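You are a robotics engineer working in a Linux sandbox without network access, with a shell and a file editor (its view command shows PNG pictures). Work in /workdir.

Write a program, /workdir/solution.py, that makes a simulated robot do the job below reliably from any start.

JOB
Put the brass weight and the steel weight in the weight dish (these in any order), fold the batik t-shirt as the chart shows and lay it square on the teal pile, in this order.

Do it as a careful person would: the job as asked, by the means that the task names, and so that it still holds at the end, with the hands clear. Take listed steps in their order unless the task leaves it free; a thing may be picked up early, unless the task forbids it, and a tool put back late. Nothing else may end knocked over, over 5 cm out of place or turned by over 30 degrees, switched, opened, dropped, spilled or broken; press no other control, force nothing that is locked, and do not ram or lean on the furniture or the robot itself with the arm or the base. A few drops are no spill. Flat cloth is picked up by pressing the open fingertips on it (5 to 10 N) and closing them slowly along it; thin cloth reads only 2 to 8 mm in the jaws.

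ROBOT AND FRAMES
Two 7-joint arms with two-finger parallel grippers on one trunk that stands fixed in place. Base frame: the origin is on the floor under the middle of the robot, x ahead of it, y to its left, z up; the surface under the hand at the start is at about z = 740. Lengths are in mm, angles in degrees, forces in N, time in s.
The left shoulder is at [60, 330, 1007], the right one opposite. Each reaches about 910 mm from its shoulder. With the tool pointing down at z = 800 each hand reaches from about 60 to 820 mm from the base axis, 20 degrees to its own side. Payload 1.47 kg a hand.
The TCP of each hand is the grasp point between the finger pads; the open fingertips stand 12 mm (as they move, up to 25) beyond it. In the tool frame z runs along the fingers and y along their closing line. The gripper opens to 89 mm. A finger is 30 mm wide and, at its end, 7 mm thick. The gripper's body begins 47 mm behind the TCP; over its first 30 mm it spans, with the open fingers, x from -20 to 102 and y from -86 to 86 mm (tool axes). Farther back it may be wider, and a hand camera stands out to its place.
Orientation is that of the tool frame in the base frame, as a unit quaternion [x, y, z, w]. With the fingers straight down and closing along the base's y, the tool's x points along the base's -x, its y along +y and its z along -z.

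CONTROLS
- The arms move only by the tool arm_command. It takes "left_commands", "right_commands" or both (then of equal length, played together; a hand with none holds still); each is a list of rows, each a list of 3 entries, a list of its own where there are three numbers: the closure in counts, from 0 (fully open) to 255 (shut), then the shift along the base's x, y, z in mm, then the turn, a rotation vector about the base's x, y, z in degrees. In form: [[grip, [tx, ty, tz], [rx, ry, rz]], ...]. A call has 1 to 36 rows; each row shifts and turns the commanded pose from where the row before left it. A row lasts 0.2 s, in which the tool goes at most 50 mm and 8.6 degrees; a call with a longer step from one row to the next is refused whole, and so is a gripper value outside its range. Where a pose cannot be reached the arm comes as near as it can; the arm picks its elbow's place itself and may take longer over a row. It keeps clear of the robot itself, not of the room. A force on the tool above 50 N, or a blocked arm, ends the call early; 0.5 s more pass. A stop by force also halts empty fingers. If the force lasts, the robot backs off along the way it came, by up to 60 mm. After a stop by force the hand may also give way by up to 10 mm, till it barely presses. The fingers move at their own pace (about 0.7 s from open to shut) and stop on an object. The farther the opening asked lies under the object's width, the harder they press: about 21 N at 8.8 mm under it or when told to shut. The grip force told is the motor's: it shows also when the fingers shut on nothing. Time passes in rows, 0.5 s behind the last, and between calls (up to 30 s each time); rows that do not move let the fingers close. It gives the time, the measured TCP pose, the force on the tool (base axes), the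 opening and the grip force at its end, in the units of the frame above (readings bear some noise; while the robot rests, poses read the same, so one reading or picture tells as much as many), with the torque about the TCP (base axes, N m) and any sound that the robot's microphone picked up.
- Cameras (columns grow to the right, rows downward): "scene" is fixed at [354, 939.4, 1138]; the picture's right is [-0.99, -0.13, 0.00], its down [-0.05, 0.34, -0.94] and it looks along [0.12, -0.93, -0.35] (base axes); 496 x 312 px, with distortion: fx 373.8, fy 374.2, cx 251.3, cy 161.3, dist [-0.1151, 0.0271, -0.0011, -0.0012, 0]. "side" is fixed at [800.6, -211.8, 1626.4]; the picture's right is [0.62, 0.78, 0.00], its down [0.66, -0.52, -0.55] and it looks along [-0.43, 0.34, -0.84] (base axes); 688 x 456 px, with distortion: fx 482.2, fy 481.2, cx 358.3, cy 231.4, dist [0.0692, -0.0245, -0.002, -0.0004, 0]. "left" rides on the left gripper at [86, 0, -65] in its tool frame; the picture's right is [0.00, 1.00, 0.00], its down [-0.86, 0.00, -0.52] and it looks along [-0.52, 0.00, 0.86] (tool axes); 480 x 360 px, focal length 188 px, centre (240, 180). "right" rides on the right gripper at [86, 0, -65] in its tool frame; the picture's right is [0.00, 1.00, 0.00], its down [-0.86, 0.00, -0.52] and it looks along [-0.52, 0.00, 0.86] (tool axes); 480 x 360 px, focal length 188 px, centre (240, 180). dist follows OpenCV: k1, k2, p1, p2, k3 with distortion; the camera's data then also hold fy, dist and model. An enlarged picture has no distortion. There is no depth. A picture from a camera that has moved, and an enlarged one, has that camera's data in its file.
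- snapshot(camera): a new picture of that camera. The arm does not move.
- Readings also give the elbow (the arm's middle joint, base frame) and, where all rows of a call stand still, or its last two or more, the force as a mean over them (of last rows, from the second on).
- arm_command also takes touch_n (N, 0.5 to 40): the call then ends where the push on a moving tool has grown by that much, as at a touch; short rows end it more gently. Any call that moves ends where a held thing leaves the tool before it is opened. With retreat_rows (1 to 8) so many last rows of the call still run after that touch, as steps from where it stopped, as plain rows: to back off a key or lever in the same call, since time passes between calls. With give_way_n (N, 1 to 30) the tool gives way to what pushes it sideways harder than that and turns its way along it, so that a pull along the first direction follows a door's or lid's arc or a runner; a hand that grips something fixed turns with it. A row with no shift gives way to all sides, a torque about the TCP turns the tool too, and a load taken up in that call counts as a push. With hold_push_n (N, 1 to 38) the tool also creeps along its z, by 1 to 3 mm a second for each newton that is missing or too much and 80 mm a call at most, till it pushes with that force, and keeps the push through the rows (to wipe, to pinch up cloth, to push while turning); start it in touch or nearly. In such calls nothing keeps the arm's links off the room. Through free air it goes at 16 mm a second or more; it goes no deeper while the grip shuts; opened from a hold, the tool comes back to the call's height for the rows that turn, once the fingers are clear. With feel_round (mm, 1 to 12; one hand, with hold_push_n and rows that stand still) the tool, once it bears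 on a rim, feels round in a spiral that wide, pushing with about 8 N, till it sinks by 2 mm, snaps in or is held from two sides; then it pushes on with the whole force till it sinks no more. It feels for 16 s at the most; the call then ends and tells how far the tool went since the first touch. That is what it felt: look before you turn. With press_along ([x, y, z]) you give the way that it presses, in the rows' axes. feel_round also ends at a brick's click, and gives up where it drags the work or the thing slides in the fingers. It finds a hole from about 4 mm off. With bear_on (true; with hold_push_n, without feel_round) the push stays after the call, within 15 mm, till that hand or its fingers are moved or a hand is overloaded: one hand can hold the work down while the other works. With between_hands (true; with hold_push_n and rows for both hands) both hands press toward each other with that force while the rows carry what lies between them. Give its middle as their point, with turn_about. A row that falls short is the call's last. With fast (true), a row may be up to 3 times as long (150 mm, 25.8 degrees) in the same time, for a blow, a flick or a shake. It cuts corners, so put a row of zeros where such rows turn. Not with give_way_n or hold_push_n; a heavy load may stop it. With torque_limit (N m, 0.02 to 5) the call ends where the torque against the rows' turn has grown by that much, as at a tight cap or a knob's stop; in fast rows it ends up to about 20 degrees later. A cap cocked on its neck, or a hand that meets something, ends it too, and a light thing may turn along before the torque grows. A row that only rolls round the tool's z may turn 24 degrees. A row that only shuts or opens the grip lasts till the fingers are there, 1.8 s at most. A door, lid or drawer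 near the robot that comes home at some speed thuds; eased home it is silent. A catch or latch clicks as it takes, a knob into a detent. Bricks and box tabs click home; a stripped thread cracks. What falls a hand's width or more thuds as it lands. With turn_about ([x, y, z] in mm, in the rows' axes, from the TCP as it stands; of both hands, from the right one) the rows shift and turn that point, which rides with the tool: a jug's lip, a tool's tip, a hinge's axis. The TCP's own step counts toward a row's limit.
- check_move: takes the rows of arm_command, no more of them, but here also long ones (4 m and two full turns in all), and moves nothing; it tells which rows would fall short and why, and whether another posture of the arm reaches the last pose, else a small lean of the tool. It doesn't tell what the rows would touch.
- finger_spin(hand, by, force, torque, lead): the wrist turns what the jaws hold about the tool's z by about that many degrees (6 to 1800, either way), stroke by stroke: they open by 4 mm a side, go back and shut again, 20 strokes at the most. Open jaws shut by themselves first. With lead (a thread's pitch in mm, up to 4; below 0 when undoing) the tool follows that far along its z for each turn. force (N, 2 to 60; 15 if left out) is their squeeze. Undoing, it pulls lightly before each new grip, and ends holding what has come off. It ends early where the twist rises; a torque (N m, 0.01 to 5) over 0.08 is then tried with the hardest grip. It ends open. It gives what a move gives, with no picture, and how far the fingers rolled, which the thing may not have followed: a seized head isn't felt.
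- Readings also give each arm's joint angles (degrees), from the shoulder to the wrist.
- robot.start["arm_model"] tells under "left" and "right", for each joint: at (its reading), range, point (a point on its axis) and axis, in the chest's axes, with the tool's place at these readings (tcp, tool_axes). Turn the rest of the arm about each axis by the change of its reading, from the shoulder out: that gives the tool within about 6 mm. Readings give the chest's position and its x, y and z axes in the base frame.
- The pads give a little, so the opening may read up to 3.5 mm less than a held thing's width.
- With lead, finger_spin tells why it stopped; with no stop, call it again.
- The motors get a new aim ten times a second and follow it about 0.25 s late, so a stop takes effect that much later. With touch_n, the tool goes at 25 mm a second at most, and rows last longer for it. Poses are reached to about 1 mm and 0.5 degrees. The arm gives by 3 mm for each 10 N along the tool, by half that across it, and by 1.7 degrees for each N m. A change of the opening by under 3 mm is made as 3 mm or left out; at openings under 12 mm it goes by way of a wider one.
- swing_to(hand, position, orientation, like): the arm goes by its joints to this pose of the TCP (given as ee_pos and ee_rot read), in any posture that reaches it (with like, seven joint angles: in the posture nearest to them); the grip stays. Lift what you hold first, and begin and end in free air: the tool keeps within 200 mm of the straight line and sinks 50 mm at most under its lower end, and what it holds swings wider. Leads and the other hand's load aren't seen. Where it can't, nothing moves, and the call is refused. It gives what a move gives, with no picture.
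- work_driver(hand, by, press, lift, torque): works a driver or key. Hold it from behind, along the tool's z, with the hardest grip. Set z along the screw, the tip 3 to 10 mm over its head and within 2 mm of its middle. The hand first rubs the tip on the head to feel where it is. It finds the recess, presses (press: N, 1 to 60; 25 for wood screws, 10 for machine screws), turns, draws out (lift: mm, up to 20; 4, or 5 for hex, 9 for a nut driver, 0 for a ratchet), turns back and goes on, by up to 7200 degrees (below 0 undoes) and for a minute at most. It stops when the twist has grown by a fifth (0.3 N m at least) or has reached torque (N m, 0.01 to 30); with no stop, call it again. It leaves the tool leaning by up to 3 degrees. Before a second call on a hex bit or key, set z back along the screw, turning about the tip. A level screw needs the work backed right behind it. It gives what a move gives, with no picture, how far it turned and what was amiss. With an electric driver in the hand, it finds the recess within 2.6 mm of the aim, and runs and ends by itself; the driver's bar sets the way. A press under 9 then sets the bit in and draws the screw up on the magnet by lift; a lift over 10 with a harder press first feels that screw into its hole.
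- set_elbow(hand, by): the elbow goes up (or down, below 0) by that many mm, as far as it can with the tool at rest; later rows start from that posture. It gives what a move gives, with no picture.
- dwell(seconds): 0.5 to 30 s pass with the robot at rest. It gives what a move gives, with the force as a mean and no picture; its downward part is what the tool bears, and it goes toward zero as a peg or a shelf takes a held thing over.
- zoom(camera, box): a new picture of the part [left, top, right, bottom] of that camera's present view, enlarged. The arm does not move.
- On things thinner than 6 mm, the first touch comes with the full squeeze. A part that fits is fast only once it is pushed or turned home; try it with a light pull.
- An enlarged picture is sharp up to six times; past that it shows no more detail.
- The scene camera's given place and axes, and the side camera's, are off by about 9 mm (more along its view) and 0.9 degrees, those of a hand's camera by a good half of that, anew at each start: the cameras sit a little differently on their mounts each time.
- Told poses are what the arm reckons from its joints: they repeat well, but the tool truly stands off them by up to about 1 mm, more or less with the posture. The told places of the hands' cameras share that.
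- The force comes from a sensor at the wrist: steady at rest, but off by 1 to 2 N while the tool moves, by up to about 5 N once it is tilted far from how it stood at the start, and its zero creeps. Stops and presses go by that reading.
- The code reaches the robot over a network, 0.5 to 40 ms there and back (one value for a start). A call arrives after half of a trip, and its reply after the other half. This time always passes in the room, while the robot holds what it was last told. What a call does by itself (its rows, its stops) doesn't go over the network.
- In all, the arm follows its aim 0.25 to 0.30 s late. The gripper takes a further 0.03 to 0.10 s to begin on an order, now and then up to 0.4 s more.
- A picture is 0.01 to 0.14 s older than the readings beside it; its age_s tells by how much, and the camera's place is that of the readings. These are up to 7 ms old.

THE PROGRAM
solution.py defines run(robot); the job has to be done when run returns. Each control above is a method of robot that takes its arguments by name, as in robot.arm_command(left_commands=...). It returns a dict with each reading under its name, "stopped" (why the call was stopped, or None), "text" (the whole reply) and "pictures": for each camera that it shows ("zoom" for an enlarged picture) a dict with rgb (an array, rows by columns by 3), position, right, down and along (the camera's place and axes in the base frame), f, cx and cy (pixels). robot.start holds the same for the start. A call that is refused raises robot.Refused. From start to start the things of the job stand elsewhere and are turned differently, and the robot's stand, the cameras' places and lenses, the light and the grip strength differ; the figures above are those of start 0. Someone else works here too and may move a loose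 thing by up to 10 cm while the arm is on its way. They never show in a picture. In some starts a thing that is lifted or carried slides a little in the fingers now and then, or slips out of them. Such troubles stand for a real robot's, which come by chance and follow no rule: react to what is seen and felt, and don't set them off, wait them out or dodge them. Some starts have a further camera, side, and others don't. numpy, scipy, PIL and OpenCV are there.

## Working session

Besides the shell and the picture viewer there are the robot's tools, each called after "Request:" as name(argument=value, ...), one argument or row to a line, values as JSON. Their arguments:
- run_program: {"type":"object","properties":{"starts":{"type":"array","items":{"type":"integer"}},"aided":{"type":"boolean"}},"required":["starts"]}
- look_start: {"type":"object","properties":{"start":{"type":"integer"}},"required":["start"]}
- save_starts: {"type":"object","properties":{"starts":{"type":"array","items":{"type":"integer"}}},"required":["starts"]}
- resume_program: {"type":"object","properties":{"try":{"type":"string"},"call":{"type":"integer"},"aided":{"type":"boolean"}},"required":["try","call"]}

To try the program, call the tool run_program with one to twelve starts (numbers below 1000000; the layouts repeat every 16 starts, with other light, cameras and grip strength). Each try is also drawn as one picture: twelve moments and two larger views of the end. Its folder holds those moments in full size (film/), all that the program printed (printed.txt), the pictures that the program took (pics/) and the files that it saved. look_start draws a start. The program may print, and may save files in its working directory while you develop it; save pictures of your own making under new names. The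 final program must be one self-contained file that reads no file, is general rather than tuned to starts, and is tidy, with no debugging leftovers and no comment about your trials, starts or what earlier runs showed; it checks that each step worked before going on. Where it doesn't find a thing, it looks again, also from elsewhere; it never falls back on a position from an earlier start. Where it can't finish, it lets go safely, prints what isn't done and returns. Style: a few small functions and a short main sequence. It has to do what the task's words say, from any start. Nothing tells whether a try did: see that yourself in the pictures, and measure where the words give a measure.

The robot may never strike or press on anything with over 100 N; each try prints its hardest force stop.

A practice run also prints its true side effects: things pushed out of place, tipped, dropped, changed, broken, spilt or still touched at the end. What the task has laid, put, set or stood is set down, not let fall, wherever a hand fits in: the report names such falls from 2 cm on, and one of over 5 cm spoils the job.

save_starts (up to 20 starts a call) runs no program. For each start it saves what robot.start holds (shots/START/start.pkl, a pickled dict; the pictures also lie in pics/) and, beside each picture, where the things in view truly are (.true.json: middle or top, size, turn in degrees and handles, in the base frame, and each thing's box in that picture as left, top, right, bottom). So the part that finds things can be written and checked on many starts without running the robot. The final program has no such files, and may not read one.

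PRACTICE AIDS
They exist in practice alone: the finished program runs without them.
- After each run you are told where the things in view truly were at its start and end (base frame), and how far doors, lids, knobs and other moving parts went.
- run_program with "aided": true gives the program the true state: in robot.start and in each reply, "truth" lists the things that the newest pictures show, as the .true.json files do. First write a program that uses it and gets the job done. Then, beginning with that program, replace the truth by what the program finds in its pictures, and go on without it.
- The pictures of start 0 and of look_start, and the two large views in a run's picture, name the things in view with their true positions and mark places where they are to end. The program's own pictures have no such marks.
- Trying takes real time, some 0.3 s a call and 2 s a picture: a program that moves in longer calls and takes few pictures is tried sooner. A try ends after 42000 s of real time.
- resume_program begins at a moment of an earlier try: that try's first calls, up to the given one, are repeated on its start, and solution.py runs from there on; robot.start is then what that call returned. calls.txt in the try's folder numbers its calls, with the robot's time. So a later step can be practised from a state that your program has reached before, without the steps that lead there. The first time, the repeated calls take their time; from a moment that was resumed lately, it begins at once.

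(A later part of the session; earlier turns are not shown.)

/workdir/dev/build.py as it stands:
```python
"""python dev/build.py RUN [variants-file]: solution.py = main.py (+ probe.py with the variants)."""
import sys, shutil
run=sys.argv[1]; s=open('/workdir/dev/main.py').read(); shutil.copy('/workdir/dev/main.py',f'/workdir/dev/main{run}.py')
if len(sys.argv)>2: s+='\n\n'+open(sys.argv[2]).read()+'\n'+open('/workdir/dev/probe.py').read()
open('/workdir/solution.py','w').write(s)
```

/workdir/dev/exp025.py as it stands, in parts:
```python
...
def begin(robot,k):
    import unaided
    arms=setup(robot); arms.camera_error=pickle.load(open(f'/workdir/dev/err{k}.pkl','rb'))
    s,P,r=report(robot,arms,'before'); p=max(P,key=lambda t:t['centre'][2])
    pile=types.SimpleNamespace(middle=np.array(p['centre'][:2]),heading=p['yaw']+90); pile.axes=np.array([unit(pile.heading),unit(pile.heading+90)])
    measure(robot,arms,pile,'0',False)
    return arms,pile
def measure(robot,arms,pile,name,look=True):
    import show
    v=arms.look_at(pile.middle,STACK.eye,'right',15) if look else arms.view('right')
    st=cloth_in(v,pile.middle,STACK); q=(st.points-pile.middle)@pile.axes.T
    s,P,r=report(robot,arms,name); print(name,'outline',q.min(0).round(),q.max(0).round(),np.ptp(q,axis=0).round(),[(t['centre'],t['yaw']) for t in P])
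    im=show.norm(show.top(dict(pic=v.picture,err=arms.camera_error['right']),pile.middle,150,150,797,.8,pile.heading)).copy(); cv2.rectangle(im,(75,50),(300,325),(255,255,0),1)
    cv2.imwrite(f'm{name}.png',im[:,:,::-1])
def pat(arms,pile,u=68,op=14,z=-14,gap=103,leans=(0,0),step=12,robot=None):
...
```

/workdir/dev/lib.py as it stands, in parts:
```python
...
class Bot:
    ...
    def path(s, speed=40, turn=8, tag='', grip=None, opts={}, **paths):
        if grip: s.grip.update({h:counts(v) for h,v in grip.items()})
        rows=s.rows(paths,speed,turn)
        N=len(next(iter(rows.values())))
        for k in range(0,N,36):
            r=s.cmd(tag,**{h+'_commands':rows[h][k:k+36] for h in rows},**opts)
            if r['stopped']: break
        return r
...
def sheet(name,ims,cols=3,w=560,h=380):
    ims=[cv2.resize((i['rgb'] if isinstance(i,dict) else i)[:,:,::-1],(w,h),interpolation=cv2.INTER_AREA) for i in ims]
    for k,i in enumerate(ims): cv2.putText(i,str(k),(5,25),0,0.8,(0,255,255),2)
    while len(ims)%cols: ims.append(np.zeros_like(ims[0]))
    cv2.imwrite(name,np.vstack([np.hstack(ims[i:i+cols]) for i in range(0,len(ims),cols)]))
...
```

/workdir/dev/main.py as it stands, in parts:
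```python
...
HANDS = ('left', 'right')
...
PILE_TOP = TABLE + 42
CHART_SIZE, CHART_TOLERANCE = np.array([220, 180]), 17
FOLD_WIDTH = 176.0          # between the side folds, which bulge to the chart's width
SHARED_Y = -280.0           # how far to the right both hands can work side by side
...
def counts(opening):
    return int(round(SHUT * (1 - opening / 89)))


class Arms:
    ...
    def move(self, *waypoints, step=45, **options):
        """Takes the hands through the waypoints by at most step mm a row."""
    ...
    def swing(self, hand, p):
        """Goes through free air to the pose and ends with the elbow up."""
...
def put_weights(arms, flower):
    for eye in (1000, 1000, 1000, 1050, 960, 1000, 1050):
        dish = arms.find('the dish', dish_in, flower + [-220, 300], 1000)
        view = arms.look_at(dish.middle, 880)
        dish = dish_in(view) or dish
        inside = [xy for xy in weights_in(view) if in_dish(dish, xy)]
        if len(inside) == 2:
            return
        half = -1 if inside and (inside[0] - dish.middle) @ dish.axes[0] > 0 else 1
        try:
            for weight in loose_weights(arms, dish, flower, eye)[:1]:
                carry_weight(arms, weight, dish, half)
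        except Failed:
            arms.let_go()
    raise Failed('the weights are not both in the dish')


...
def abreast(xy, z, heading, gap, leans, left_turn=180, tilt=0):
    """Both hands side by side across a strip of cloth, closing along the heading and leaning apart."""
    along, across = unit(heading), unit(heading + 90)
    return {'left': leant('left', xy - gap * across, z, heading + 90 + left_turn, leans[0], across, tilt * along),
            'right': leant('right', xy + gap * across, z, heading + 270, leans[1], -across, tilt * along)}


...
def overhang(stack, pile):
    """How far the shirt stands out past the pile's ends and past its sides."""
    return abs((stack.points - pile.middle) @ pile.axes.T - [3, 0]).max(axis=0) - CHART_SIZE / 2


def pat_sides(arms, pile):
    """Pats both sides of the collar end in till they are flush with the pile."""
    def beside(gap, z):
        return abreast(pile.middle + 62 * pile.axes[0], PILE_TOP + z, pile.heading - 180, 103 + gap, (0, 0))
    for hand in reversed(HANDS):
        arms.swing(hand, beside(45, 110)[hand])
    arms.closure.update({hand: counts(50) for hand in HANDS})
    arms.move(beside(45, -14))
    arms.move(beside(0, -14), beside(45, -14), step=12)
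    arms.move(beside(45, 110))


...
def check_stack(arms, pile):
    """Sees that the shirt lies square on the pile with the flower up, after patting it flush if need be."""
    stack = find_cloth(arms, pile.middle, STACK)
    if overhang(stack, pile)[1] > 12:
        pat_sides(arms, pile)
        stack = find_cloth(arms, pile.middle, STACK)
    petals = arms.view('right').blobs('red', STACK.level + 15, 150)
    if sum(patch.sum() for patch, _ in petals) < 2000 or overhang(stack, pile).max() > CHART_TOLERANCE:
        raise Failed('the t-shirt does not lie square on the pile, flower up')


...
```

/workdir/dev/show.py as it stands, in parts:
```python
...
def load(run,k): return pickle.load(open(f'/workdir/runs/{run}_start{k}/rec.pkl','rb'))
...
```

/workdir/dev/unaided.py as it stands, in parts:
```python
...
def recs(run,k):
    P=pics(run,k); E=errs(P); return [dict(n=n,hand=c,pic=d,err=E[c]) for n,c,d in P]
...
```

View /tmp/z.png

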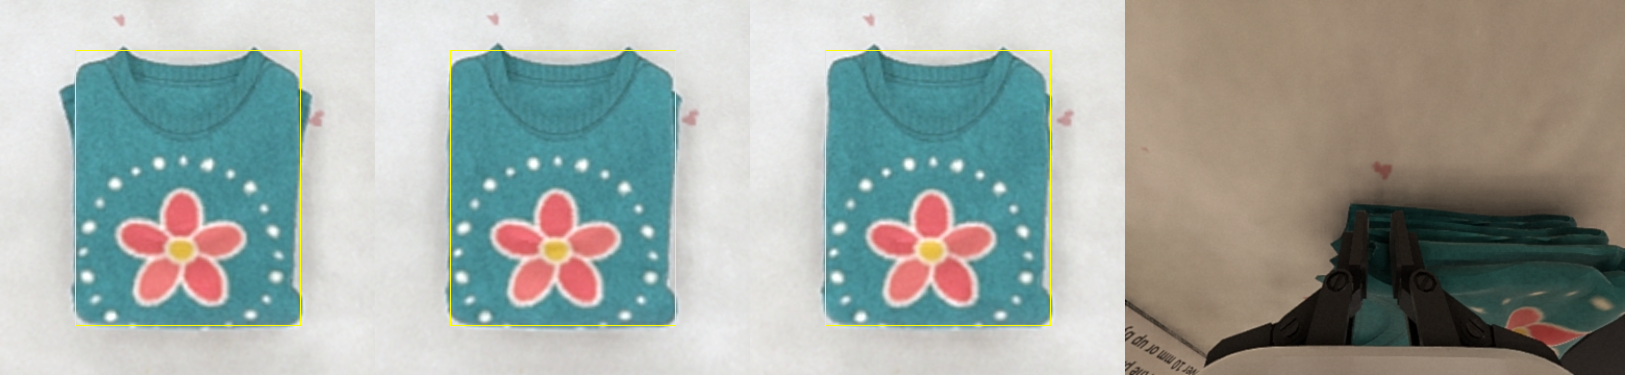

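```bash
cd /workdir; cat >> dev/exp025.py <<'E'
def pat2(arms,pile,u=68,op=14,low=-8,gap=95):
    def beside(g,z): return abreast(pile.middle+u*pile.axes[0],PILE_TOP+z,pile.heading-180,g,(0,0))
    for hand in reversed(HANDS): arms.swing(hand,beside(148,110)[hand])
    arms.closure.update({hand:counts(op) for hand in HANDS})
    arms.move(beside(148,low))
    arms.move(beside(114,low),beside(112,3),beside(gap,3),beside(gap,3),beside(140,3),step=12)
    arms.move(beside(140,110))
E
cat > solution.py <<'E'
import sys; sys.path.insert(0,'/workdir/dev')
from exp025 import *
def run(robot):
    arms,pile=begin(robot,344)
    pat2(arms,pile); measure(robot,arms,pile,'1')
E
python - <<'E'
import sys; sys.path.insert(0,'/workdir/dev')
from show import *
R=load('022',319); e={h:[r['err'] for r in R if r['kind']=='look' and r['hand']==h][-1] for h in M.HANDS}; pickle.dump(e,open('/workdir/dev/err319.pkl','wb')); print(e)
E
tail -32 runs/022_start319/calls.txt | awk '{printf "%s:%s ",$1,$4}'; tail -22 runs/022_start319/log.txt | cut -c1-110
```

```text
{'left': array([-0.64657001, -3.5178273 , -8.26819088,  0.29380376,  0.18728567,
        0.43534931]), 'right': array([-0.30337607, -3.69008067, -1.73052249, -0.02652263, -0.14536946,
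        0.52738085])}
161:snapshot 162:arm_command 163:snapshot 164:snapshot 165:zoom 166:arm_command 167:arm_command 168:arm_command 169:zoom 170:swing_to 171:arm_command 172:snapshot 173:swing_to 174:swing_to 175:arm_command 176:arm_command 177:arm_command 178:swing_to 179:arm_command 180:snapshot 181:snapshot 182:arm_command 183:snapshot 184:swing_to 185:arm_command 186:arm_command 187:arm_command 188:arm_command 189:arm_command 190:snapshot 191:arm_command 192:snapshot [check_stack] t=282 real=4819  | l [339.8 480.5 960.3 180.1   0.1  -0.2] Fxy-0,0 Fz-0.2 o=22.4 | r [ 442.5 -27
cloth 0 [220 180] -> 3.75 [ 501.2 -275.5] [231.7 199.5]
overhang [ 7.4 15. ]
[check_stack/pat_sides] t=284 real=4829  | l [339.9 480.4 960.3 180.2   0.1  -0.2] Fxy-0,0 Fz-0.1 o=22.4 | r [
[check_stack/pat_sides] t=287 real=4842  | l [ 556.7 -127.2  892.9   92.6   -0.     0.2] Fxy-0,0 Fz-0.3 o=22.4
[check_stack/pat_sides] t=289 real=4848  | l [ 556.  -129.9  768.2   92.6   -0.     0.2] Fxy-1,0 Fz-0.3 o=49.2
[check_stack/pat_sides] t=292 real=4917  | l [ 556.4 -128.7  766.7   92.3    0.    -0.6] Fxy0,-0 Fz-0.5 o=49.2
[check_stack/pat_sides] t=294 real=4924  | l [ 555.7 -128.4  890.9   92.8    0.2    0.3] Fxy-0,-0 Fz-0.1 o=49.
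[check_stack/park] t=297 real=4936  | l [340.6 479.7 960.3 179.9  -0.   -0.1] Fxy-0,-0 Fz-0.4 o=49.6 | r [ 569
[check_stack] t=300 real=4947  | l [340.5 479.8 960.3 179.9  -0.   -0.1] Fxy-0,0 Fz-0.1 o=49.6 | r [ 441.9 -27
cloth 0 [220 180] -> 4.25 [ 500.2 -275.8] [230.8 198.2]
overhang [ 7.8 15.1]
[] t=302 real=4955  | l [340.6 479.8 960.3 179.9  -0.   -0.1] Fxy-0,-0 Fz-0.2 o=49.6 | r [ 442.5 -278.5 1020.9
cloth 0 [220 180] -> 4.25 [ 500.4 -275.9] [231.2 198.2]
[slide_pile/push_pile] t=305 real=4966  | l [340.6 479.7 960.4 179.9  -0.   -0.1] Fxy-0,-0 Fz-0.2 o=49.6 | r [
[slide_pile/push_pile] t=306 real=4970  | l [340.5 479.7 960.3 179.9   0.1  -0. ] Fxy-0,0 Fz-0.3 o=49.6 | r [ 
[slide_pile/push_pile] t=311 real=5122  | l [340.6 479.7 960.3 179.9  -0.   -0.1] Fxy-0,-0 Fz-0.3 o=49.6 | r [
[slide_pile/push_pile] t=312 real=5143  | l [340.7 479.5 960.4 179.9   0.    0. ] Fxy-0,-0 Fz-0.2 o=49.6 | r [
[slide_pile/push_pile] t=313 real=5148  | l [340.6 479.7 960.4 179.9  -0.   -0.1] Fxy-0,0 Fz-0.3 o=49.6 | r [ 
[slide_pile] t=316 real=5160  | l [340.6 479.8 960.3 180.    0.   -0.1] Fxy0,-0 Fz-0.3 o=49.6 | r [ 441.9 -409
[slide_pile] t=318 real=5165  | l [340.7 479.7 960.3 179.9   0.    0. ] Fxy0,0 Fz-0.3 o=49.6 | r [ 439.8 -409.
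cloth 0 [220 180] -> 21.0 [ 545.3 -404.5] [231.8 202.7]
```

Request:
resume_program(
  try="024_start344",
  call=166,
  aided=true,
)

```text
start 344: the program ran to its end; ended at 325 s after 13 calls; force stops 0; side effects: tee pile was pushed out of place; picture: runs/028_start344/film.png
truly, at the start (base frame, mm): brass weight middle [391.0, 174.0, 758.0], turned -78.0 degrees; weight dish top [340.0, 300.0, 745.0], turned -90.0 degrees; steel weight middle [328.0, -143.0, 760.0], turned -83.0 degrees; batik t-shirt middle [506.0, -30.0, 742.0], its own corners (two of the hem, then the upper outer ends) [[275.0, 137.0, 742.0], [275.0, -196.0, 743.0], [621.0, -282.0, 743.0], [621.0, 223.0, 743.0]], the middle of its top edge [709.0, -30.0, 742.0], 100% lying open; weight dish middle [340.0, 300.0, 751.0], turned -90.0 degrees; folded batik t-shirt middle [432.0, -450.0, 771.0], turned -80.0 degrees
truly, at the end (base frame, mm): brass weight middle [341.0, 329.0, 763.0], turned -78.0 degrees; weight dish top [340.0, 300.0, 745.0], turned -90.0 degrees; steel weight middle [342.0, 271.0, 763.0], turned -86.0 degrees; batik t-shirt middle [406.0, -279.0, 793.0], its own corners (two of the hem, then the upper outer ends) [[513.0, -225.0, 784.0], [511.0, -325.0, 787.0], [428.0, -218.0, 793.0], [435.0, -341.0, 799.0]], the middle of its top edge [522.0, -277.0, 783.0], 27% lying open; folded batik t-shirt middle [420.0, -280.0, 771.0], turned -88.0 degrees; weight dish middle [340.0, 300.0, 751.0], turned -90.0 degrees; folded batik t-shirt middle [431.0, -276.0, 750.0], turned -89.0 degrees
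before [(815.0, [406.0, -279.0, 793.0], [522.0, -277.0, 783.0])]
0 [(815.0, [406.0, -279.0, 793.0], [522.0, -277.0, 783.0])]
0 outline [-112.  -98.] [111. 102.] [223. 199.] [([420.0, -280.0, 771.0], -88.0), ([431.0, -276.0, 750.0], -89.0)]
1 [(815.0, [406.0, -279.0, 793.0], [522.0, -277.0, 783.0])]
1 outline [-112.  -90.] [111.  98.] [223. 188.] [([420.0, -280.0, 771.0], -88.0), ([431.0, -276.0, 750.0], -89.0)]
```

```bash
cd /workdir; cat > solution.py <<'E'
import sys; sys.path.insert(0,'/workdir/dev')
from exp025 import *
def run(robot):
    arms,pile=begin(robot,319)
    pat(arms,pile,z=2,gap=95,robot=robot); measure(robot,arms,pile,'1')
    pat(arms,pile,z=2,gap=95); measure(robot,arms,pile,'2')
E
```

```text
(no output)
```

Request:
resume_program(
  try="022_start319",
  call=172,
  aided=true,
)

```text
start 319: the program ran to its end; ended at 322 s after 26 calls; force stops 0; side effects: tee pile was pushed out of place; picture: runs/029_start319/film.png
truly, at the start (base frame, mm): brass weight middle [483.0, 265.0, 758.0], turned -111.0 degrees; weight dish top [390.0, 350.0, 745.0], turned -90.0 degrees; steel weight middle [428.0, -196.0, 758.0], turned -64.0 degrees; batik t-shirt middle [556.0, 20.0, 742.0], its own corners (two of the hem, then the upper outer ends) [[325.0, 186.0, 742.0], [325.0, -146.0, 742.0], [671.0, -232.0, 743.0], [671.0, 272.0, 743.0]], the middle of its top edge [759.0, 20.0, 742.0], 100% lying open; weight dish middle [390.0, 350.0, 751.0], turned -90.0 degrees; folded batik t-shirt middle [550.0, -401.0, 771.0], turned -68.0 degrees; folded batik t-shirt middle [558.0, -394.0, 750.0], turned -70.0 degrees
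truly, at the end (base frame, mm): brass weight middle [391.0, 377.0, 763.0], turned -112.0 degrees; weight dish top [390.0, 350.0, 745.0], turned -90.0 degrees; steel weight middle [392.0, 321.0, 763.0], turned -64.0 degrees; batik t-shirt middle [493.0, -275.0, 791.0], its own corners (two of the hem, then the upper outer ends) [[593.0, -159.0, 756.0], [597.0, -313.0, 793.0], [517.0, -221.0, 787.0], [547.0, -296.0, 794.0]], the middle of its top edge [608.0, -275.0, 783.0], 29% lying open; weight dish middle [390.0, 350.0, 751.0], turned -90.0 degrees; folded batik t-shirt middle [504.0, -279.0, 771.0], turned -88.0 degrees; folded batik t-shirt middle [515.0, -275.0, 750.0], turned -89.0 degrees
before [(812.0, [493.0, -276.0, 791.0], [608.0, -276.0, 783.0])]
0 [(812.0, [493.0, -276.0, 791.0], [608.0, -276.0, 783.0])]
0 outline [-117.  -92.] [116. 106.] [233. 198.] [([504.0, -279.0, 771.0], -88.0), ([515.0, -275.0, 750.0], -89.0)]
pat {'left': array([68., 96.]), 'right': array([ 68., -95.])} [np.float64(785.0), np.float64(783.0)] [0.0, 1.5, 2.2] [0.5, -0.6, 1.0]
1 [(812.0, [493.0, -275.0, 791.0], [608.0, -275.0, 783.0])]
1 outline [-117.  -92.] [116. 105.] [233. 197.] [([504.0, -279.0, 771.0], -88.0), ([515.0, -275.0, 750.0], -89.0)]
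pat {'left': array([68., 95.]), 'right': array([ 68., -95.])} [np.float64(784.0), np.float64(784.0)] [-0.6, 0.3, 1.7] [0.6, 0.0, 0.8]
2 [(812.0, [493.0, -275.0, 791.0], [608.0, -275.0, 783.0])]
2 outline [-118.  -92.] [116. 104.] [233. 197.] [([504.0, -279.0, 771.0], -88.0), ([515.0, -275.0, 750.0], -89.0)]
```

```bash
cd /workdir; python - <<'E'
import cv2,numpy as np
d='/workdir/runs/029_start319/'
ims=[cv2.imread(d+n) for n in('m0.png','m1.png','m2.png')]+[cv2.imread(d+'film.png')[600:,:640]]
cv2.imwrite('/tmp/z.png',np.hstack([cv2.resize(i,(int(i.shape[1]*375/i.shape[0]),375)) for i in ims]))
E
```

```text
(no output)
```

View /tmp/z.png

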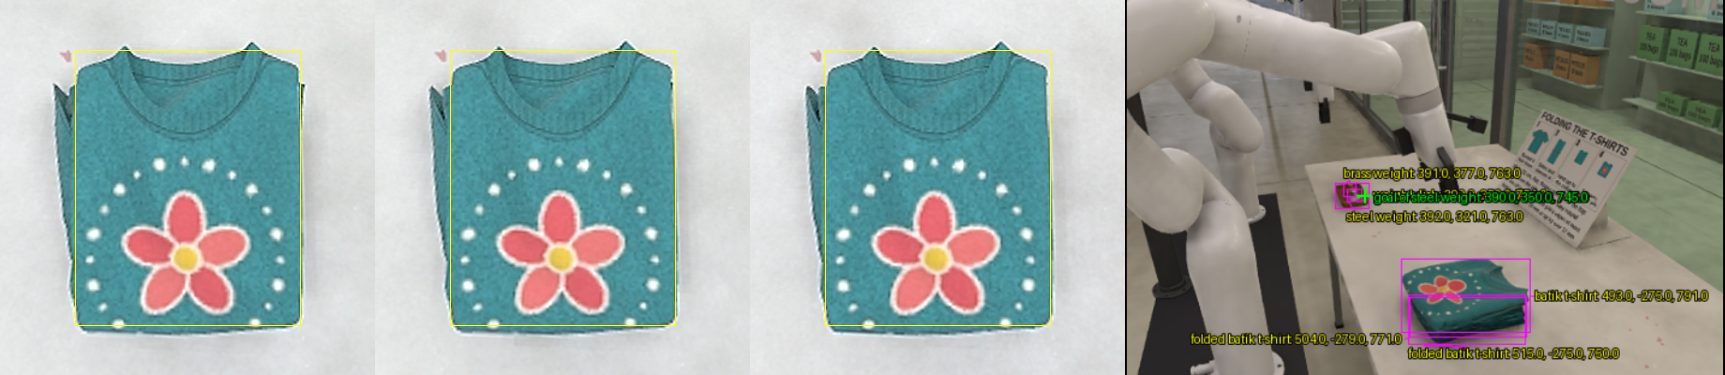

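```bash
cd /workdir; python - <<'E'
s=open('dev/main.py').read()
def rep(a,b):
    global s
    assert s.count(a)==1,(s.count(a),a)
    s=s.replace(a,b)
rep('''    """Pats both sides of the collar end in till they are flush with the pile."""
    def beside(gap, z):
        return abreast(pile.middle + 62 * pile.axes[0], PILE_TOP + z, pile.heading - 180, 103 + gap, (0, 0))
    for hand in reversed(HANDS):
        arms.swing(hand, beside(45, 110)[hand])
    arms.closure.update({hand: counts(50) for hand in HANDS})
    arms.move(beside(45, -14))
    arms.move(beside(0, -14), beside(45, -14), step=12)
    arms.move(beside(45, 110))
''','''    """Pats both sides of the collar end in, with the fingertips just above the pile."""
    def beside(gap, z):
        return abreast(pile.middle + 68 * pile.axes[0], PILE_TOP + z, pile.heading - 180, gap, (0, 0))
    for hand in reversed(HANDS):
        arms.swing(hand, beside(140, 110)[hand])
    arms.closure.update({hand: counts(14) for hand in HANDS})
    arms.move(beside(140, 3))
    arms.move(beside(94, 3), step=12)
    arms.move(beside(140, 3), step=12)
    arms.move(beside(140, 110))
''')
rep("overhang(stack, pile)[1] > 12:","overhang(stack, pile)[1] > 6:")
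rep("CHART_SIZE, CHART_TOLERANCE = np.array([220, 180]), 17\n","CHART_SIZE = np.array([220, 180])\nMOST_OVERHANG = 17, 12      # past the pile's ends and past its sides\n")
rep("overhang(stack, pile).max() > CHART_TOLERANCE:","(overhang(stack, pile) > MOST_OVERHANG).any():")
rep("for eye in (1000, 1000, 1000, 1050, 960, 1000, 1050):","for eye in (1000, 1000, 1000, 1050, 960, 1000, 1050, 960, 1000):")
open('dev/main.py','w').write(s)
E
python dev/build.py 030; python dev/fake.py; awk 'length>120' solution.py
```

```text
(no output)
```

Request:
run_program(
  starts=[348,349,350,351,352,353,354,355,356,357,358,359],
  aided=false,
)

```text
start 348: the program ran to its end; ended at 331 s after 177 calls; force stops 0; side effects: none; picture: runs/030_start348/film.png
truly, at the start (base frame, mm): brass weight middle [387.0, 69.0, 758.0], turned -106.0 degrees; weight dish top [390.0, 200.0, 745.0], turned -90.0 degrees; steel weight middle [384.0, -251.0, 760.0], turned -85.0 degrees; batik t-shirt middle [556.0, -130.0, 742.0], its own corners (two of the hem, then the upper outer ends) [[325.0, 37.0, 742.0], [325.0, -296.0, 743.0], [671.0, -382.0, 743.0], [671.0, 123.0, 743.0]], the middle of its top edge [759.0, -130.0, 742.0], 100% lying open; weight dish middle [390.0, 200.0, 751.0], turned -90.0 degrees; folded batik t-shirt middle [482.0, -565.0, 771.0], turned -61.0 degrees; folded batik t-shirt middle [488.0, -561.0, 750.0], turned -64.0 degrees; folding chart middle [900.0, -202.0, 873.0], turned -90.0 degrees
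truly, at the end (base frame, mm): brass weight middle [390.0, 227.0, 763.0], turned -106.0 degrees; weight dish top [390.0, 200.0, 745.0], turned -90.0 degrees; steel weight middle [390.0, 172.0, 763.0], turned -82.0 degrees; batik t-shirt middle [471.0, -578.0, 794.0], its own corners (two of the hem, then the upper outer ends) [[557.0, -511.0, 785.0], [579.0, -578.0, 790.0], [474.0, -519.0, 790.0], [540.0, -617.0, 804.0]], the middle of its top edge [571.0, -521.0, 784.0], 26% lying open; folded batik t-shirt middle [478.0, -573.0, 771.0], turned -64.0 degrees; folded batik t-shirt middle [486.0, -570.0, 750.0], turned -64.0 degrees; weight dish middle [390.0, 200.0, 751.0], turned -90.0 degrees

start 349: the program ran to its end; ended at 197 s after 108 calls; force stops 0; side effects: none; picture: runs/030_start349/film.png
truly, at the start (base frame, mm): brass weight middle [446.0, 135.0, 758.0], turned -84.0 degrees; weight dish top [390.0, 250.0, 745.0], turned -90.0 degrees; steel weight middle [381.0, -200.0, 760.0], turned -81.0 degrees; batik t-shirt middle [556.0, -80.0, 742.0], its own corners (two of the hem, then the upper outer ends) [[325.0, 87.0, 742.0], [325.0, -246.0, 743.0], [671.0, -332.0, 743.0], [671.0, 173.0, 743.0]], the middle of its top edge [759.0, -80.0, 742.0], 100% lying open; weight dish middle [390.0, 250.0, 751.0], turned -90.0 degrees
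truly, at the end (base frame, mm): brass weight middle [391.0, 278.0, 763.0], turned -83.0 degrees; weight dish top [390.0, 250.0, 745.0], turned -90.0 degrees; steel weight middle [392.0, 223.0, 763.0], turned -81.0 degrees; batik t-shirt middle [449.0, -108.0, 751.0], its own corners (two of the hem, then the upper outer ends) [[420.0, 116.0, 755.0], [514.0, 74.0, 746.0], [433.0, -160.0, 774.0], [463.0, -176.0, 768.0]], the middle of its top edge [421.0, -303.0, 742.0], 58% lying open; weight dish middle [390.0, 250.0, 751.0], turned -90.0 degrees
Not done: fold the t-shirt; lay it square on the pile (the t-shirt does not lie as the chart shows).

start 350: the program ran to its end; ended at 313 s after 165 calls; force stops 0; side effects: none; picture: runs/030_start350/film.png
truly, at the start (base frame, mm): brass weight middle [381.0, 196.0, 758.0], turned -74.0 degrees; weight dish top [290.0, 300.0, 745.0], turned -90.0 degrees; steel weight middle [280.0, -150.0, 760.0], turned -90.0 degrees; batik t-shirt middle [456.0, -30.0, 742.0], its own corners (two of the hem, then the upper outer ends) [[225.0, 136.0, 742.0], [225.0, -196.0, 743.0], [571.0, -282.0, 743.0], [571.0, 222.0, 743.0]], the middle of its top edge [659.0, -30.0, 742.0], 100% lying open; weight dish middle [290.0, 300.0, 751.0], turned -90.0 degrees
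truly, at the end (base frame, mm): brass weight middle [291.0, 328.0, 763.0], turned -73.0 degrees; weight dish top [290.0, 300.0, 745.0], turned -90.0 degrees; steel weight middle [293.0, 272.0, 763.0], turned -89.0 degrees; batik t-shirt middle [421.0, -425.0, 793.0], its own corners (two of the hem, then the upper outer ends) [[541.0, -448.0, 791.0], [507.0, -517.0, 799.0], [454.0, -383.0, 791.0], [422.0, -499.0, 803.0]], the middle of its top edge [524.0, -462.0, 798.0], 26% lying open; folded batik t-shirt middle [440.0, -430.0, 771.0], turned -112.0 degrees; folded batik t-shirt middle [448.0, -430.0, 750.0], turned -112.0 degrees; weight dish middle [290.0, 300.0, 751.0], turned -90.0 degrees

start 351: the program ran to its end; ended at 296 s after 158 calls; force stops 0; side effects: none; picture: runs/030_start351/film.png
truly, at the start (base frame, mm): brass weight middle [483.0, 265.0, 758.0], turned -111.0 degrees; weight dish top [390.0, 350.0, 745.0], turned -90.0 degrees; steel weight middle [428.0, -196.0, 758.0], turned -64.0 degrees; batik t-shirt middle [556.0, 20.0, 742.0], its own corners (two of the hem, then the upper outer ends) [[325.0, 186.0, 742.0], [325.0, -146.0, 742.0], [671.0, -232.0, 743.0], [671.0, 272.0, 743.0]], the middle of its top edge [759.0, 20.0, 742.0], 100% lying open; weight dish middle [390.0, 350.0, 751.0], turned -90.0 degrees
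truly, at the end (base frame, mm): brass weight middle [391.0, 378.0, 763.0], turned -111.0 degrees; weight dish top [390.0, 350.0, 745.0], turned -90.0 degrees; steel weight middle [392.0, 322.0, 763.0], turned -64.0 degrees; batik t-shirt middle [536.0, -410.0, 794.0], its own corners (two of the hem, then the upper outer ends) [[635.0, -343.0, 794.0], [651.0, -420.0, 791.0], [528.0, -355.0, 790.0], [594.0, -460.0, 800.0]], the middle of its top edge [638.0, -374.0, 794.0], 25% lying open; weight dish middle [390.0, 350.0, 751.0], turned -90.0 degrees; folded batik t-shirt middle [552.0, -405.0, 771.0], turned -70.0 degrees; folded batik t-shirt middle [560.0, -400.0, 750.0], turned -71.0 degrees

start 352: the program ran to its end; ended at 294 s after 165 calls; force stops 0; side effects: none; picture: runs/030_start352/film.png
truly, at the start (base frame, mm): brass weight middle [390.0, 250.0, 758.0], turned -77.0 degrees; weight dish top [290.0, 350.0, 745.0], turned -90.0 degrees; steel weight middle [391.0, -211.0, 758.0], turned -109.0 degrees; batik t-shirt middle [456.0, 20.0, 742.0], its own corners (two of the hem, then the upper outer ends) [[224.0, 187.0, 742.0], [225.0, -146.0, 744.0], [571.0, -232.0, 743.0], [571.0, 273.0, 743.0]], the middle of its top edge [659.0, 20.0, 742.0], 100% lying open; weight dish middle [290.0, 350.0, 751.0], turned -90.0 degrees; folding chart middle [793.0, 91.0, 873.0], turned -94.0 degrees; folded batik t-shirt middle [345.0, -390.0, 771.0], turned -100.0 degrees; folded batik t-shirt middle [355.0, -393.0, 750.0], turned -103.0 degrees
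truly, at the end (base frame, mm): brass weight middle [291.0, 378.0, 763.0], turned -77.0 degrees; weight dish top [290.0, 350.0, 745.0], turned -90.0 degrees; steel weight middle [291.0, 322.0, 763.0], turned -109.0 degrees; batik t-shirt middle [328.0, -391.0, 793.0], its own corners (two of the hem, then the upper outer ends) [[449.0, -377.0, 793.0], [419.0, -469.0, 790.0], [367.0, -338.0, 793.0], [346.0, -460.0, 797.0]], the middle of its top edge [436.0, -410.0, 786.0], 26% lying open; folded batik t-shirt middle [344.0, -394.0, 771.0], turned -102.0 degrees; weight dish middle [290.0, 350.0, 751.0], turned -90.0 degrees; folded batik t-shirt middle [353.0, -399.0, 750.0], turned -103.0 degrees

start 353: the program ran to its end; ended at 310 s after 156 calls; force stops 0; side effects: none; picture: runs/030_start353/film.png
truly, at the start (base frame, mm): brass weight middle [386.0, -13.0, 760.0], turned -96.0 degrees; weight dish top [390.0, 200.0, 745.0], turned -90.0 degrees; steel weight middle [491.0, -357.0, 758.0], turned -71.0 degrees; batik t-shirt middle [556.0, -130.0, 742.0], its own corners (two of the hem, then the upper outer ends) [[324.0, 37.0, 742.0], [325.0, -296.0, 742.0], [671.0, -382.0, 743.0], [671.0, 123.0, 743.0]], the middle of its top edge [759.0, -130.0, 742.0], 100% lying open; folded batik t-shirt middle [514.0, -592.0, 771.0], turned -76.0 degrees; folded batik t-shirt middle [524.0, -579.0, 750.0], turned -79.0 degrees; weight dish middle [390.0, 200.0, 751.0], turned -90.0 degrees; folding chart middle [911.0, -235.0, 873.0], turned -89.0 degrees
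truly, at the end (base frame, mm): brass weight middle [392.0, 228.0, 763.0], turned -97.0 degrees; weight dish top [390.0, 200.0, 745.0], turned -90.0 degrees; steel weight middle [389.0, 172.0, 763.0], turned -71.0 degrees; batik t-shirt middle [499.0, -597.0, 794.0], its own corners (two of the hem, then the upper outer ends) [[608.0, -549.0, 790.0], [605.0, -603.0, 789.0], [502.0, -533.0, 796.0], [549.0, -632.0, 796.0]], the middle of its top edge [607.0, -565.0, 793.0], 25% lying open; folded batik t-shirt middle [514.0, -596.0, 771.0], turned -80.0 degrees; folded batik t-shirt middle [525.0, -586.0, 750.0], turned -79.0 degrees; weight dish middle [390.0, 200.0, 751.0], turned -90.0 degrees

start 354: the program ran to its end; ended at 323 s after 165 calls; force stops 0; side effects: none; picture: runs/030_start354/film.png
truly, at the start (base frame, mm): brass weight middle [275.0, -15.0, 760.0], turned -94.0 degrees; weight dish top [290.0, 200.0, 745.0], turned -90.0 degrees; steel weight middle [392.0, -367.0, 758.0], turned -105.0 degrees; batik t-shirt middle [456.0, -130.0, 742.0], its own corners (two of the hem, then the upper outer ends) [[224.0, 37.0, 742.0], [225.0, -296.0, 742.0], [571.0, -382.0, 743.0], [571.0, 123.0, 743.0]], the middle of its top edge [659.0, -130.0, 742.0], 100% lying open; weight dish middle [290.0, 200.0, 751.0], turned -90.0 degrees; folded batik t-shirt middle [446.0, -546.0, 771.0], turned -108.0 degrees; folded batik t-shirt middle [455.0, -544.0, 750.0], turned -111.0 degrees
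truly, at the end (base frame, mm): brass weight middle [289.0, 228.0, 763.0], turned -95.0 degrees; weight dish top [290.0, 200.0, 745.0], turned -90.0 degrees; steel weight middle [290.0, 173.0, 763.0], turned -105.0 degrees; batik t-shirt middle [430.0, -540.0, 794.0], its own corners (two of the hem, then the upper outer ends) [[542.0, -552.0, 787.0], [509.0, -623.0, 787.0], [462.0, -497.0, 791.0], [451.0, -607.0, 795.0]], the middle of its top edge [541.0, -577.0, 785.0], 27% lying open; folded batik t-shirt middle [438.0, -547.0, 771.0], turned -111.0 degrees; folded batik t-shirt middle [446.0, -547.0, 750.0], turned -111.0 degrees; weight dish middle [290.0, 200.0, 751.0], turned -90.0 degrees

start 355: the program ran to its end; ended at 322 s after 167 calls; force stops 0; side effects: none; picture: runs/030_start355/film.png
truly, at the start (base frame, mm): brass weight middle [279.0, 132.0, 760.0], turned -89.0 degrees; weight dish top [290.0, 350.0, 745.0], turned -90.0 degrees; steel weight middle [313.0, -196.0, 758.0], turned -89.0 degrees; batik t-shirt middle [456.0, 20.0, 742.0], its own corners (two of the hem, then the upper outer ends) [[224.0, 186.0, 742.0], [225.0, -146.0, 742.0], [571.0, -232.0, 743.0], [571.0, 272.0, 743.0]], the middle of its top edge [659.0, 20.0, 742.0], 100% lying open; weight dish middle [290.0, 350.0, 751.0], turned -90.0 degrees
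truly, at the end (base frame, mm): brass weight middle [291.0, 378.0, 763.0], turned -89.0 degrees; weight dish top [290.0, 350.0, 745.0], turned -90.0 degrees; steel weight middle [291.0, 322.0, 763.0], turned -88.0 degrees; batik t-shirt middle [452.0, -432.0, 793.0], its own corners (two of the hem, then the upper outer ends) [[563.0, -466.0, 792.0], [521.0, -530.0, 795.0], [493.0, -399.0, 791.0], [459.0, -506.0, 799.0]], the middle of its top edge [553.0, -477.0, 792.0], 27% lying open; folded batik t-shirt middle [466.0, -437.0, 771.0], turned -117.0 degrees; weight dish middle [290.0, 350.0, 751.0], turned -90.0 degrees; folded batik t-shirt middle [473.0, -435.0, 750.0], turned -118.0 degrees

start 356: the program ran to its end; ended at 290 s after 156 calls; force stops 0; side effects: none; picture: runs/030_start356/film.png
truly, at the start (base frame, mm): brass weight middle [280.0, -10.0, 760.0], turned -90.0 degrees; weight dish top [290.0, 200.0, 745.0], turned -90.0 degrees; steel weight middle [385.0, -377.0, 758.0], turned -92.0 degrees; batik t-shirt middle [456.0, -130.0, 742.0], its own corners (two of the hem, then the upper outer ends) [[224.0, 37.0, 742.0], [225.0, -296.0, 744.0], [571.0, -382.0, 743.0], [571.0, 123.0, 743.0]], the middle of its top edge [659.0, -130.0, 742.0], 100% lying open; weight dish middle [290.0, 200.0, 751.0], turned -90.0 degrees; folded batik t-shirt middle [358.0, -590.0, 771.0], turned -113.0 degrees; folded batik t-shirt middle [367.0, -586.0, 750.0], turned -116.0 degrees; folding chart middle [843.0, -224.0, 873.0], turned -94.0 degrees
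truly, at the end (base frame, mm): brass weight middle [291.0, 227.0, 763.0], turned -90.0 degrees; weight dish top [290.0, 200.0, 745.0], turned -90.0 degrees; steel weight middle [291.0, 173.0, 763.0], turned -92.0 degrees; batik t-shirt middle [338.0, -592.0, 794.0], its own corners (two of the hem, then the upper outer ends) [[450.0, -621.0, 789.0], [407.0, -663.0, 792.0], [387.0, -557.0, 794.0], [342.0, -665.0, 800.0]], the middle of its top edge [445.0, -632.0, 791.0], 26% lying open; folded batik t-shirt middle [351.0, -593.0, 771.0], turned -116.0 degrees; folded batik t-shirt middle [359.0, -591.0, 750.0], turned -116.0 degrees; weight dish middle [290.0, 200.0, 751.0], turned -90.0 degrees

start 357: the program ran to its end; ended at 292 s after 156 calls; force stops 0; side effects: none; picture: runs/030_start357/film.png
truly, at the start (base frame, mm): brass weight middle [399.0, 202.0, 758.0], turned -124.0 degrees; weight dish top [290.0, 300.0, 745.0], turned -90.0 degrees; steel weight middle [332.0, -250.0, 758.0], turned -97.0 degrees; batik t-shirt middle [456.0, -30.0, 742.0], its own corners (two of the hem, then the upper outer ends) [[225.0, 136.0, 742.0], [225.0, -196.0, 742.0], [571.0, -282.0, 743.0], [571.0, 222.0, 743.0]], the middle of its top edge [659.0, -30.0, 742.0], 100% lying open; weight dish middle [290.0, 300.0, 751.0], turned -90.0 degrees; folded batik t-shirt middle [414.0, -432.0, 771.0], turned -68.0 degrees
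truly, at the end (base frame, mm): brass weight middle [289.0, 329.0, 763.0], turned -123.0 degrees; weight dish top [290.0, 300.0, 745.0], turned -90.0 degrees; steel weight middle [292.0, 273.0, 763.0], turned -97.0 degrees; batik t-shirt middle [400.0, -438.0, 794.0], its own corners (two of the hem, then the upper outer ends) [[490.0, -380.0, 788.0], [513.0, -441.0, 787.0], [396.0, -375.0, 792.0], [460.0, -474.0, 796.0]], the middle of its top edge [508.0, -398.0, 785.0], 26% lying open; folded batik t-shirt middle [415.0, -434.0, 771.0], turned -70.0 degrees; weight dish middle [290.0, 300.0, 751.0], turned -90.0 degrees; folded batik t-shirt middle [424.0, -429.0, 750.0], turned -70.0 degrees

start 358: the program ran to its end; ended at 302 s after 156 calls; force stops 0; side effects: none; picture: runs/030_start358/film.png
truly, at the start (base frame, mm): brass weight middle [469.0, 188.0, 758.0], turned -91.0 degrees; weight dish top [440.0, 300.0, 745.0], turned -90.0 degrees; steel weight middle [449.0, -236.0, 758.0], turned -62.0 degrees; batik t-shirt middle [606.0, -30.0, 742.0], its own corners (two of the hem, then the upper outer ends) [[375.0, 136.0, 742.0], [375.0, -196.0, 742.0], [721.0, -282.0, 743.0], [721.0, 222.0, 743.0]], the middle of its top edge [809.0, -30.0, 742.0], 100% lying open; weight dish middle [440.0, 300.0, 751.0], turned -90.0 degrees; folded batik t-shirt middle [537.0, -445.0, 771.0], turned -73.0 degrees; folded batik t-shirt middle [546.0, -434.0, 750.0], turned -75.0 degrees
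truly, at the end (base frame, mm): brass weight middle [442.0, 327.0, 763.0], turned -91.0 degrees; weight dish top [440.0, 300.0, 745.0], turned -90.0 degrees; steel weight middle [441.0, 270.0, 763.0], turned -63.0 degrees; batik t-shirt middle [525.0, -451.0, 794.0], its own corners (two of the hem, then the upper outer ends) [[621.0, -390.0, 790.0], [619.0, -445.0, 791.0], [535.0, -389.0, 792.0], [580.0, -499.0, 798.0]], the middle of its top edge [632.0, -400.0, 787.0], 27% lying open; folded batik t-shirt middle [538.0, -449.0, 771.0], turned -75.0 degrees; folded batik t-shirt middle [548.0, -441.0, 750.0], turned -75.0 degrees; weight dish middle [440.0, 300.0, 751.0], turned -90.0 degrees

start 359: the program ran to its end; ended at 291 s after 158 calls; force stops 0; side effects: none; picture: runs/030_start359/film.png
truly, at the start (base frame, mm): brass weight middle [331.0, 89.0, 760.0], turned -105.0 degrees; weight dish top [340.0, 300.0, 745.0], turned -90.0 degrees; steel weight middle [354.0, -227.0, 758.0], turned -82.0 degrees; batik t-shirt middle [506.0, -30.0, 742.0], its own corners (two of the hem, then the upper outer ends) [[274.0, 136.0, 742.0], [275.0, -196.0, 742.0], [621.0, -282.0, 743.0], [621.0, 222.0, 743.0]], the middle of its top edge [709.0, -30.0, 742.0], 100% lying open; weight dish middle [340.0, 300.0, 751.0], turned -90.0 degrees; folded batik t-shirt middle [468.0, -450.0, 771.0], turned -65.0 degrees; folded batik t-shirt middle [475.0, -444.0, 750.0], turned -67.0 degrees
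truly, at the end (base frame, mm): brass weight middle [341.0, 323.0, 763.0], turned -98.0 degrees; weight dish top [340.0, 300.0, 745.0], turned -90.0 degrees; steel weight middle [342.0, 272.0, 763.0], turned -82.0 degrees; batik t-shirt middle [455.0, -460.0, 794.0], its own corners (two of the hem, then the upper outer ends) [[542.0, -395.0, 793.0], [559.0, -457.0, 786.0], [456.0, -397.0, 791.0], [510.0, -501.0, 798.0]], the middle of its top edge [558.0, -411.0, 786.0], 27% lying open; weight dish middle [340.0, 300.0, 751.0], turned -90.0 degrees; folded batik t-shirt middle [466.0, -456.0, 771.0], turned -67.0 degrees; folded batik t-shirt middle [474.0, -452.0, 750.0], turned -67.0 degrees
```

```bash
cd /workdir; cp solution.py dev/good030.py; cat > dev/ends_030.py <<'E'
{348:(478,-573,-64,571,-521),350:(440,-430,-112,524,-462),351:(552,-405,-70,638,-374),352:(344,-394,-102,436,-410),353:(514,-596,-80,607,-565),354:(438,-547,-111,541,-577),
355:(466,-437,-117,553,-477),356:(351,-593,-116,445,-632),357:(415,-434,-70,508,-398),358:(538,-449,-75,632,-400),359:(466,-456,-67,558,-411)}
E
python dev/unaided.py 030; sed -n 78,110p runs/030_start349/calls.txt | awk '{printf "%s:%s:%s  ",$1,$2,$4}'; python - <<'E'
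import sys; sys.path.insert(0,'dev')
from unaided import *
R=recs('030',349)[-5:]
sheet('/tmp/z.png',[r['pic']['rgb'] for r in R],[r['n'] for r in R],3,(600,450))
E
```

```text
348 outline [-108.  -91.] [116.  95.] size [224. 185.] neck [106.   6.] turn 1.2
350 outline [-116.  -95.] [106.  89.] size [222. 184.] neck [90.  2.] turn -0.8
351 outline [-117.  -91.] [104.  95.] size [220. 186.] neck [91. -0.] turn -0.8
352 outline [-116.  -90.] [107.  91.] size [223. 181.] neck [93.  3.] turn 0.0
353 outline [-113.  -88.] [108.  95.] size [220. 183.] neck [97. 14.] turn 2.2
354 outline [-109.  -89.] [116.  95.] size [225. 183.] neck [107.   9.] turn 1.2
355 outline [-117.  -93.] [109.  89.] size [226. 182.] neck [96.  4.] turn -1.0
356 outline [-113.  -94.] [113.  85.] size [226. 179.] neck [102.   6.] turn 0.0
357 outline [-115.  -91.] [110.  95.] size [226. 186.] neck [100.   2.] turn 1.2
358 outline [-115.  -91.] [113.  97.] size [228. 188.] neck [103.  23.] turn 4.0
359 outline [-112.  -93.] [111.  92.] size [223. 185.] neck [102.   5.] turn 0.2
78:131.8:swing_to  79:135.4:arm_command  80:135.4:snapshot  81:138.4:swing_to  82:140.8:swing_to  83:142.3:arm_command  84:149.5:arm_command  85:155.3:arm_command  86:161.0:arm_command  87:162.0:arm_command  88:163.2:arm_command  89:164.9:arm_command  90:167.0:swing_to  91:170.2:arm_command  92:170.2:snapshot  93:172.5:swing_to  94:174.2:swing_to  95:175.8:arm_command  96:178.2:arm_command  97:181.3:arm_command  98:182.5:arm_command  99:183.6:arm_command  100:185.2:arm_command  101:187.9:swing_to  102:191.1:arm_command  103:191.1:snapshot  104:192.6:arm_command  105:192.6:snapshot  106:195.2:arm_command  107:195.9:arm_command  108:196.7:arm_command  
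```

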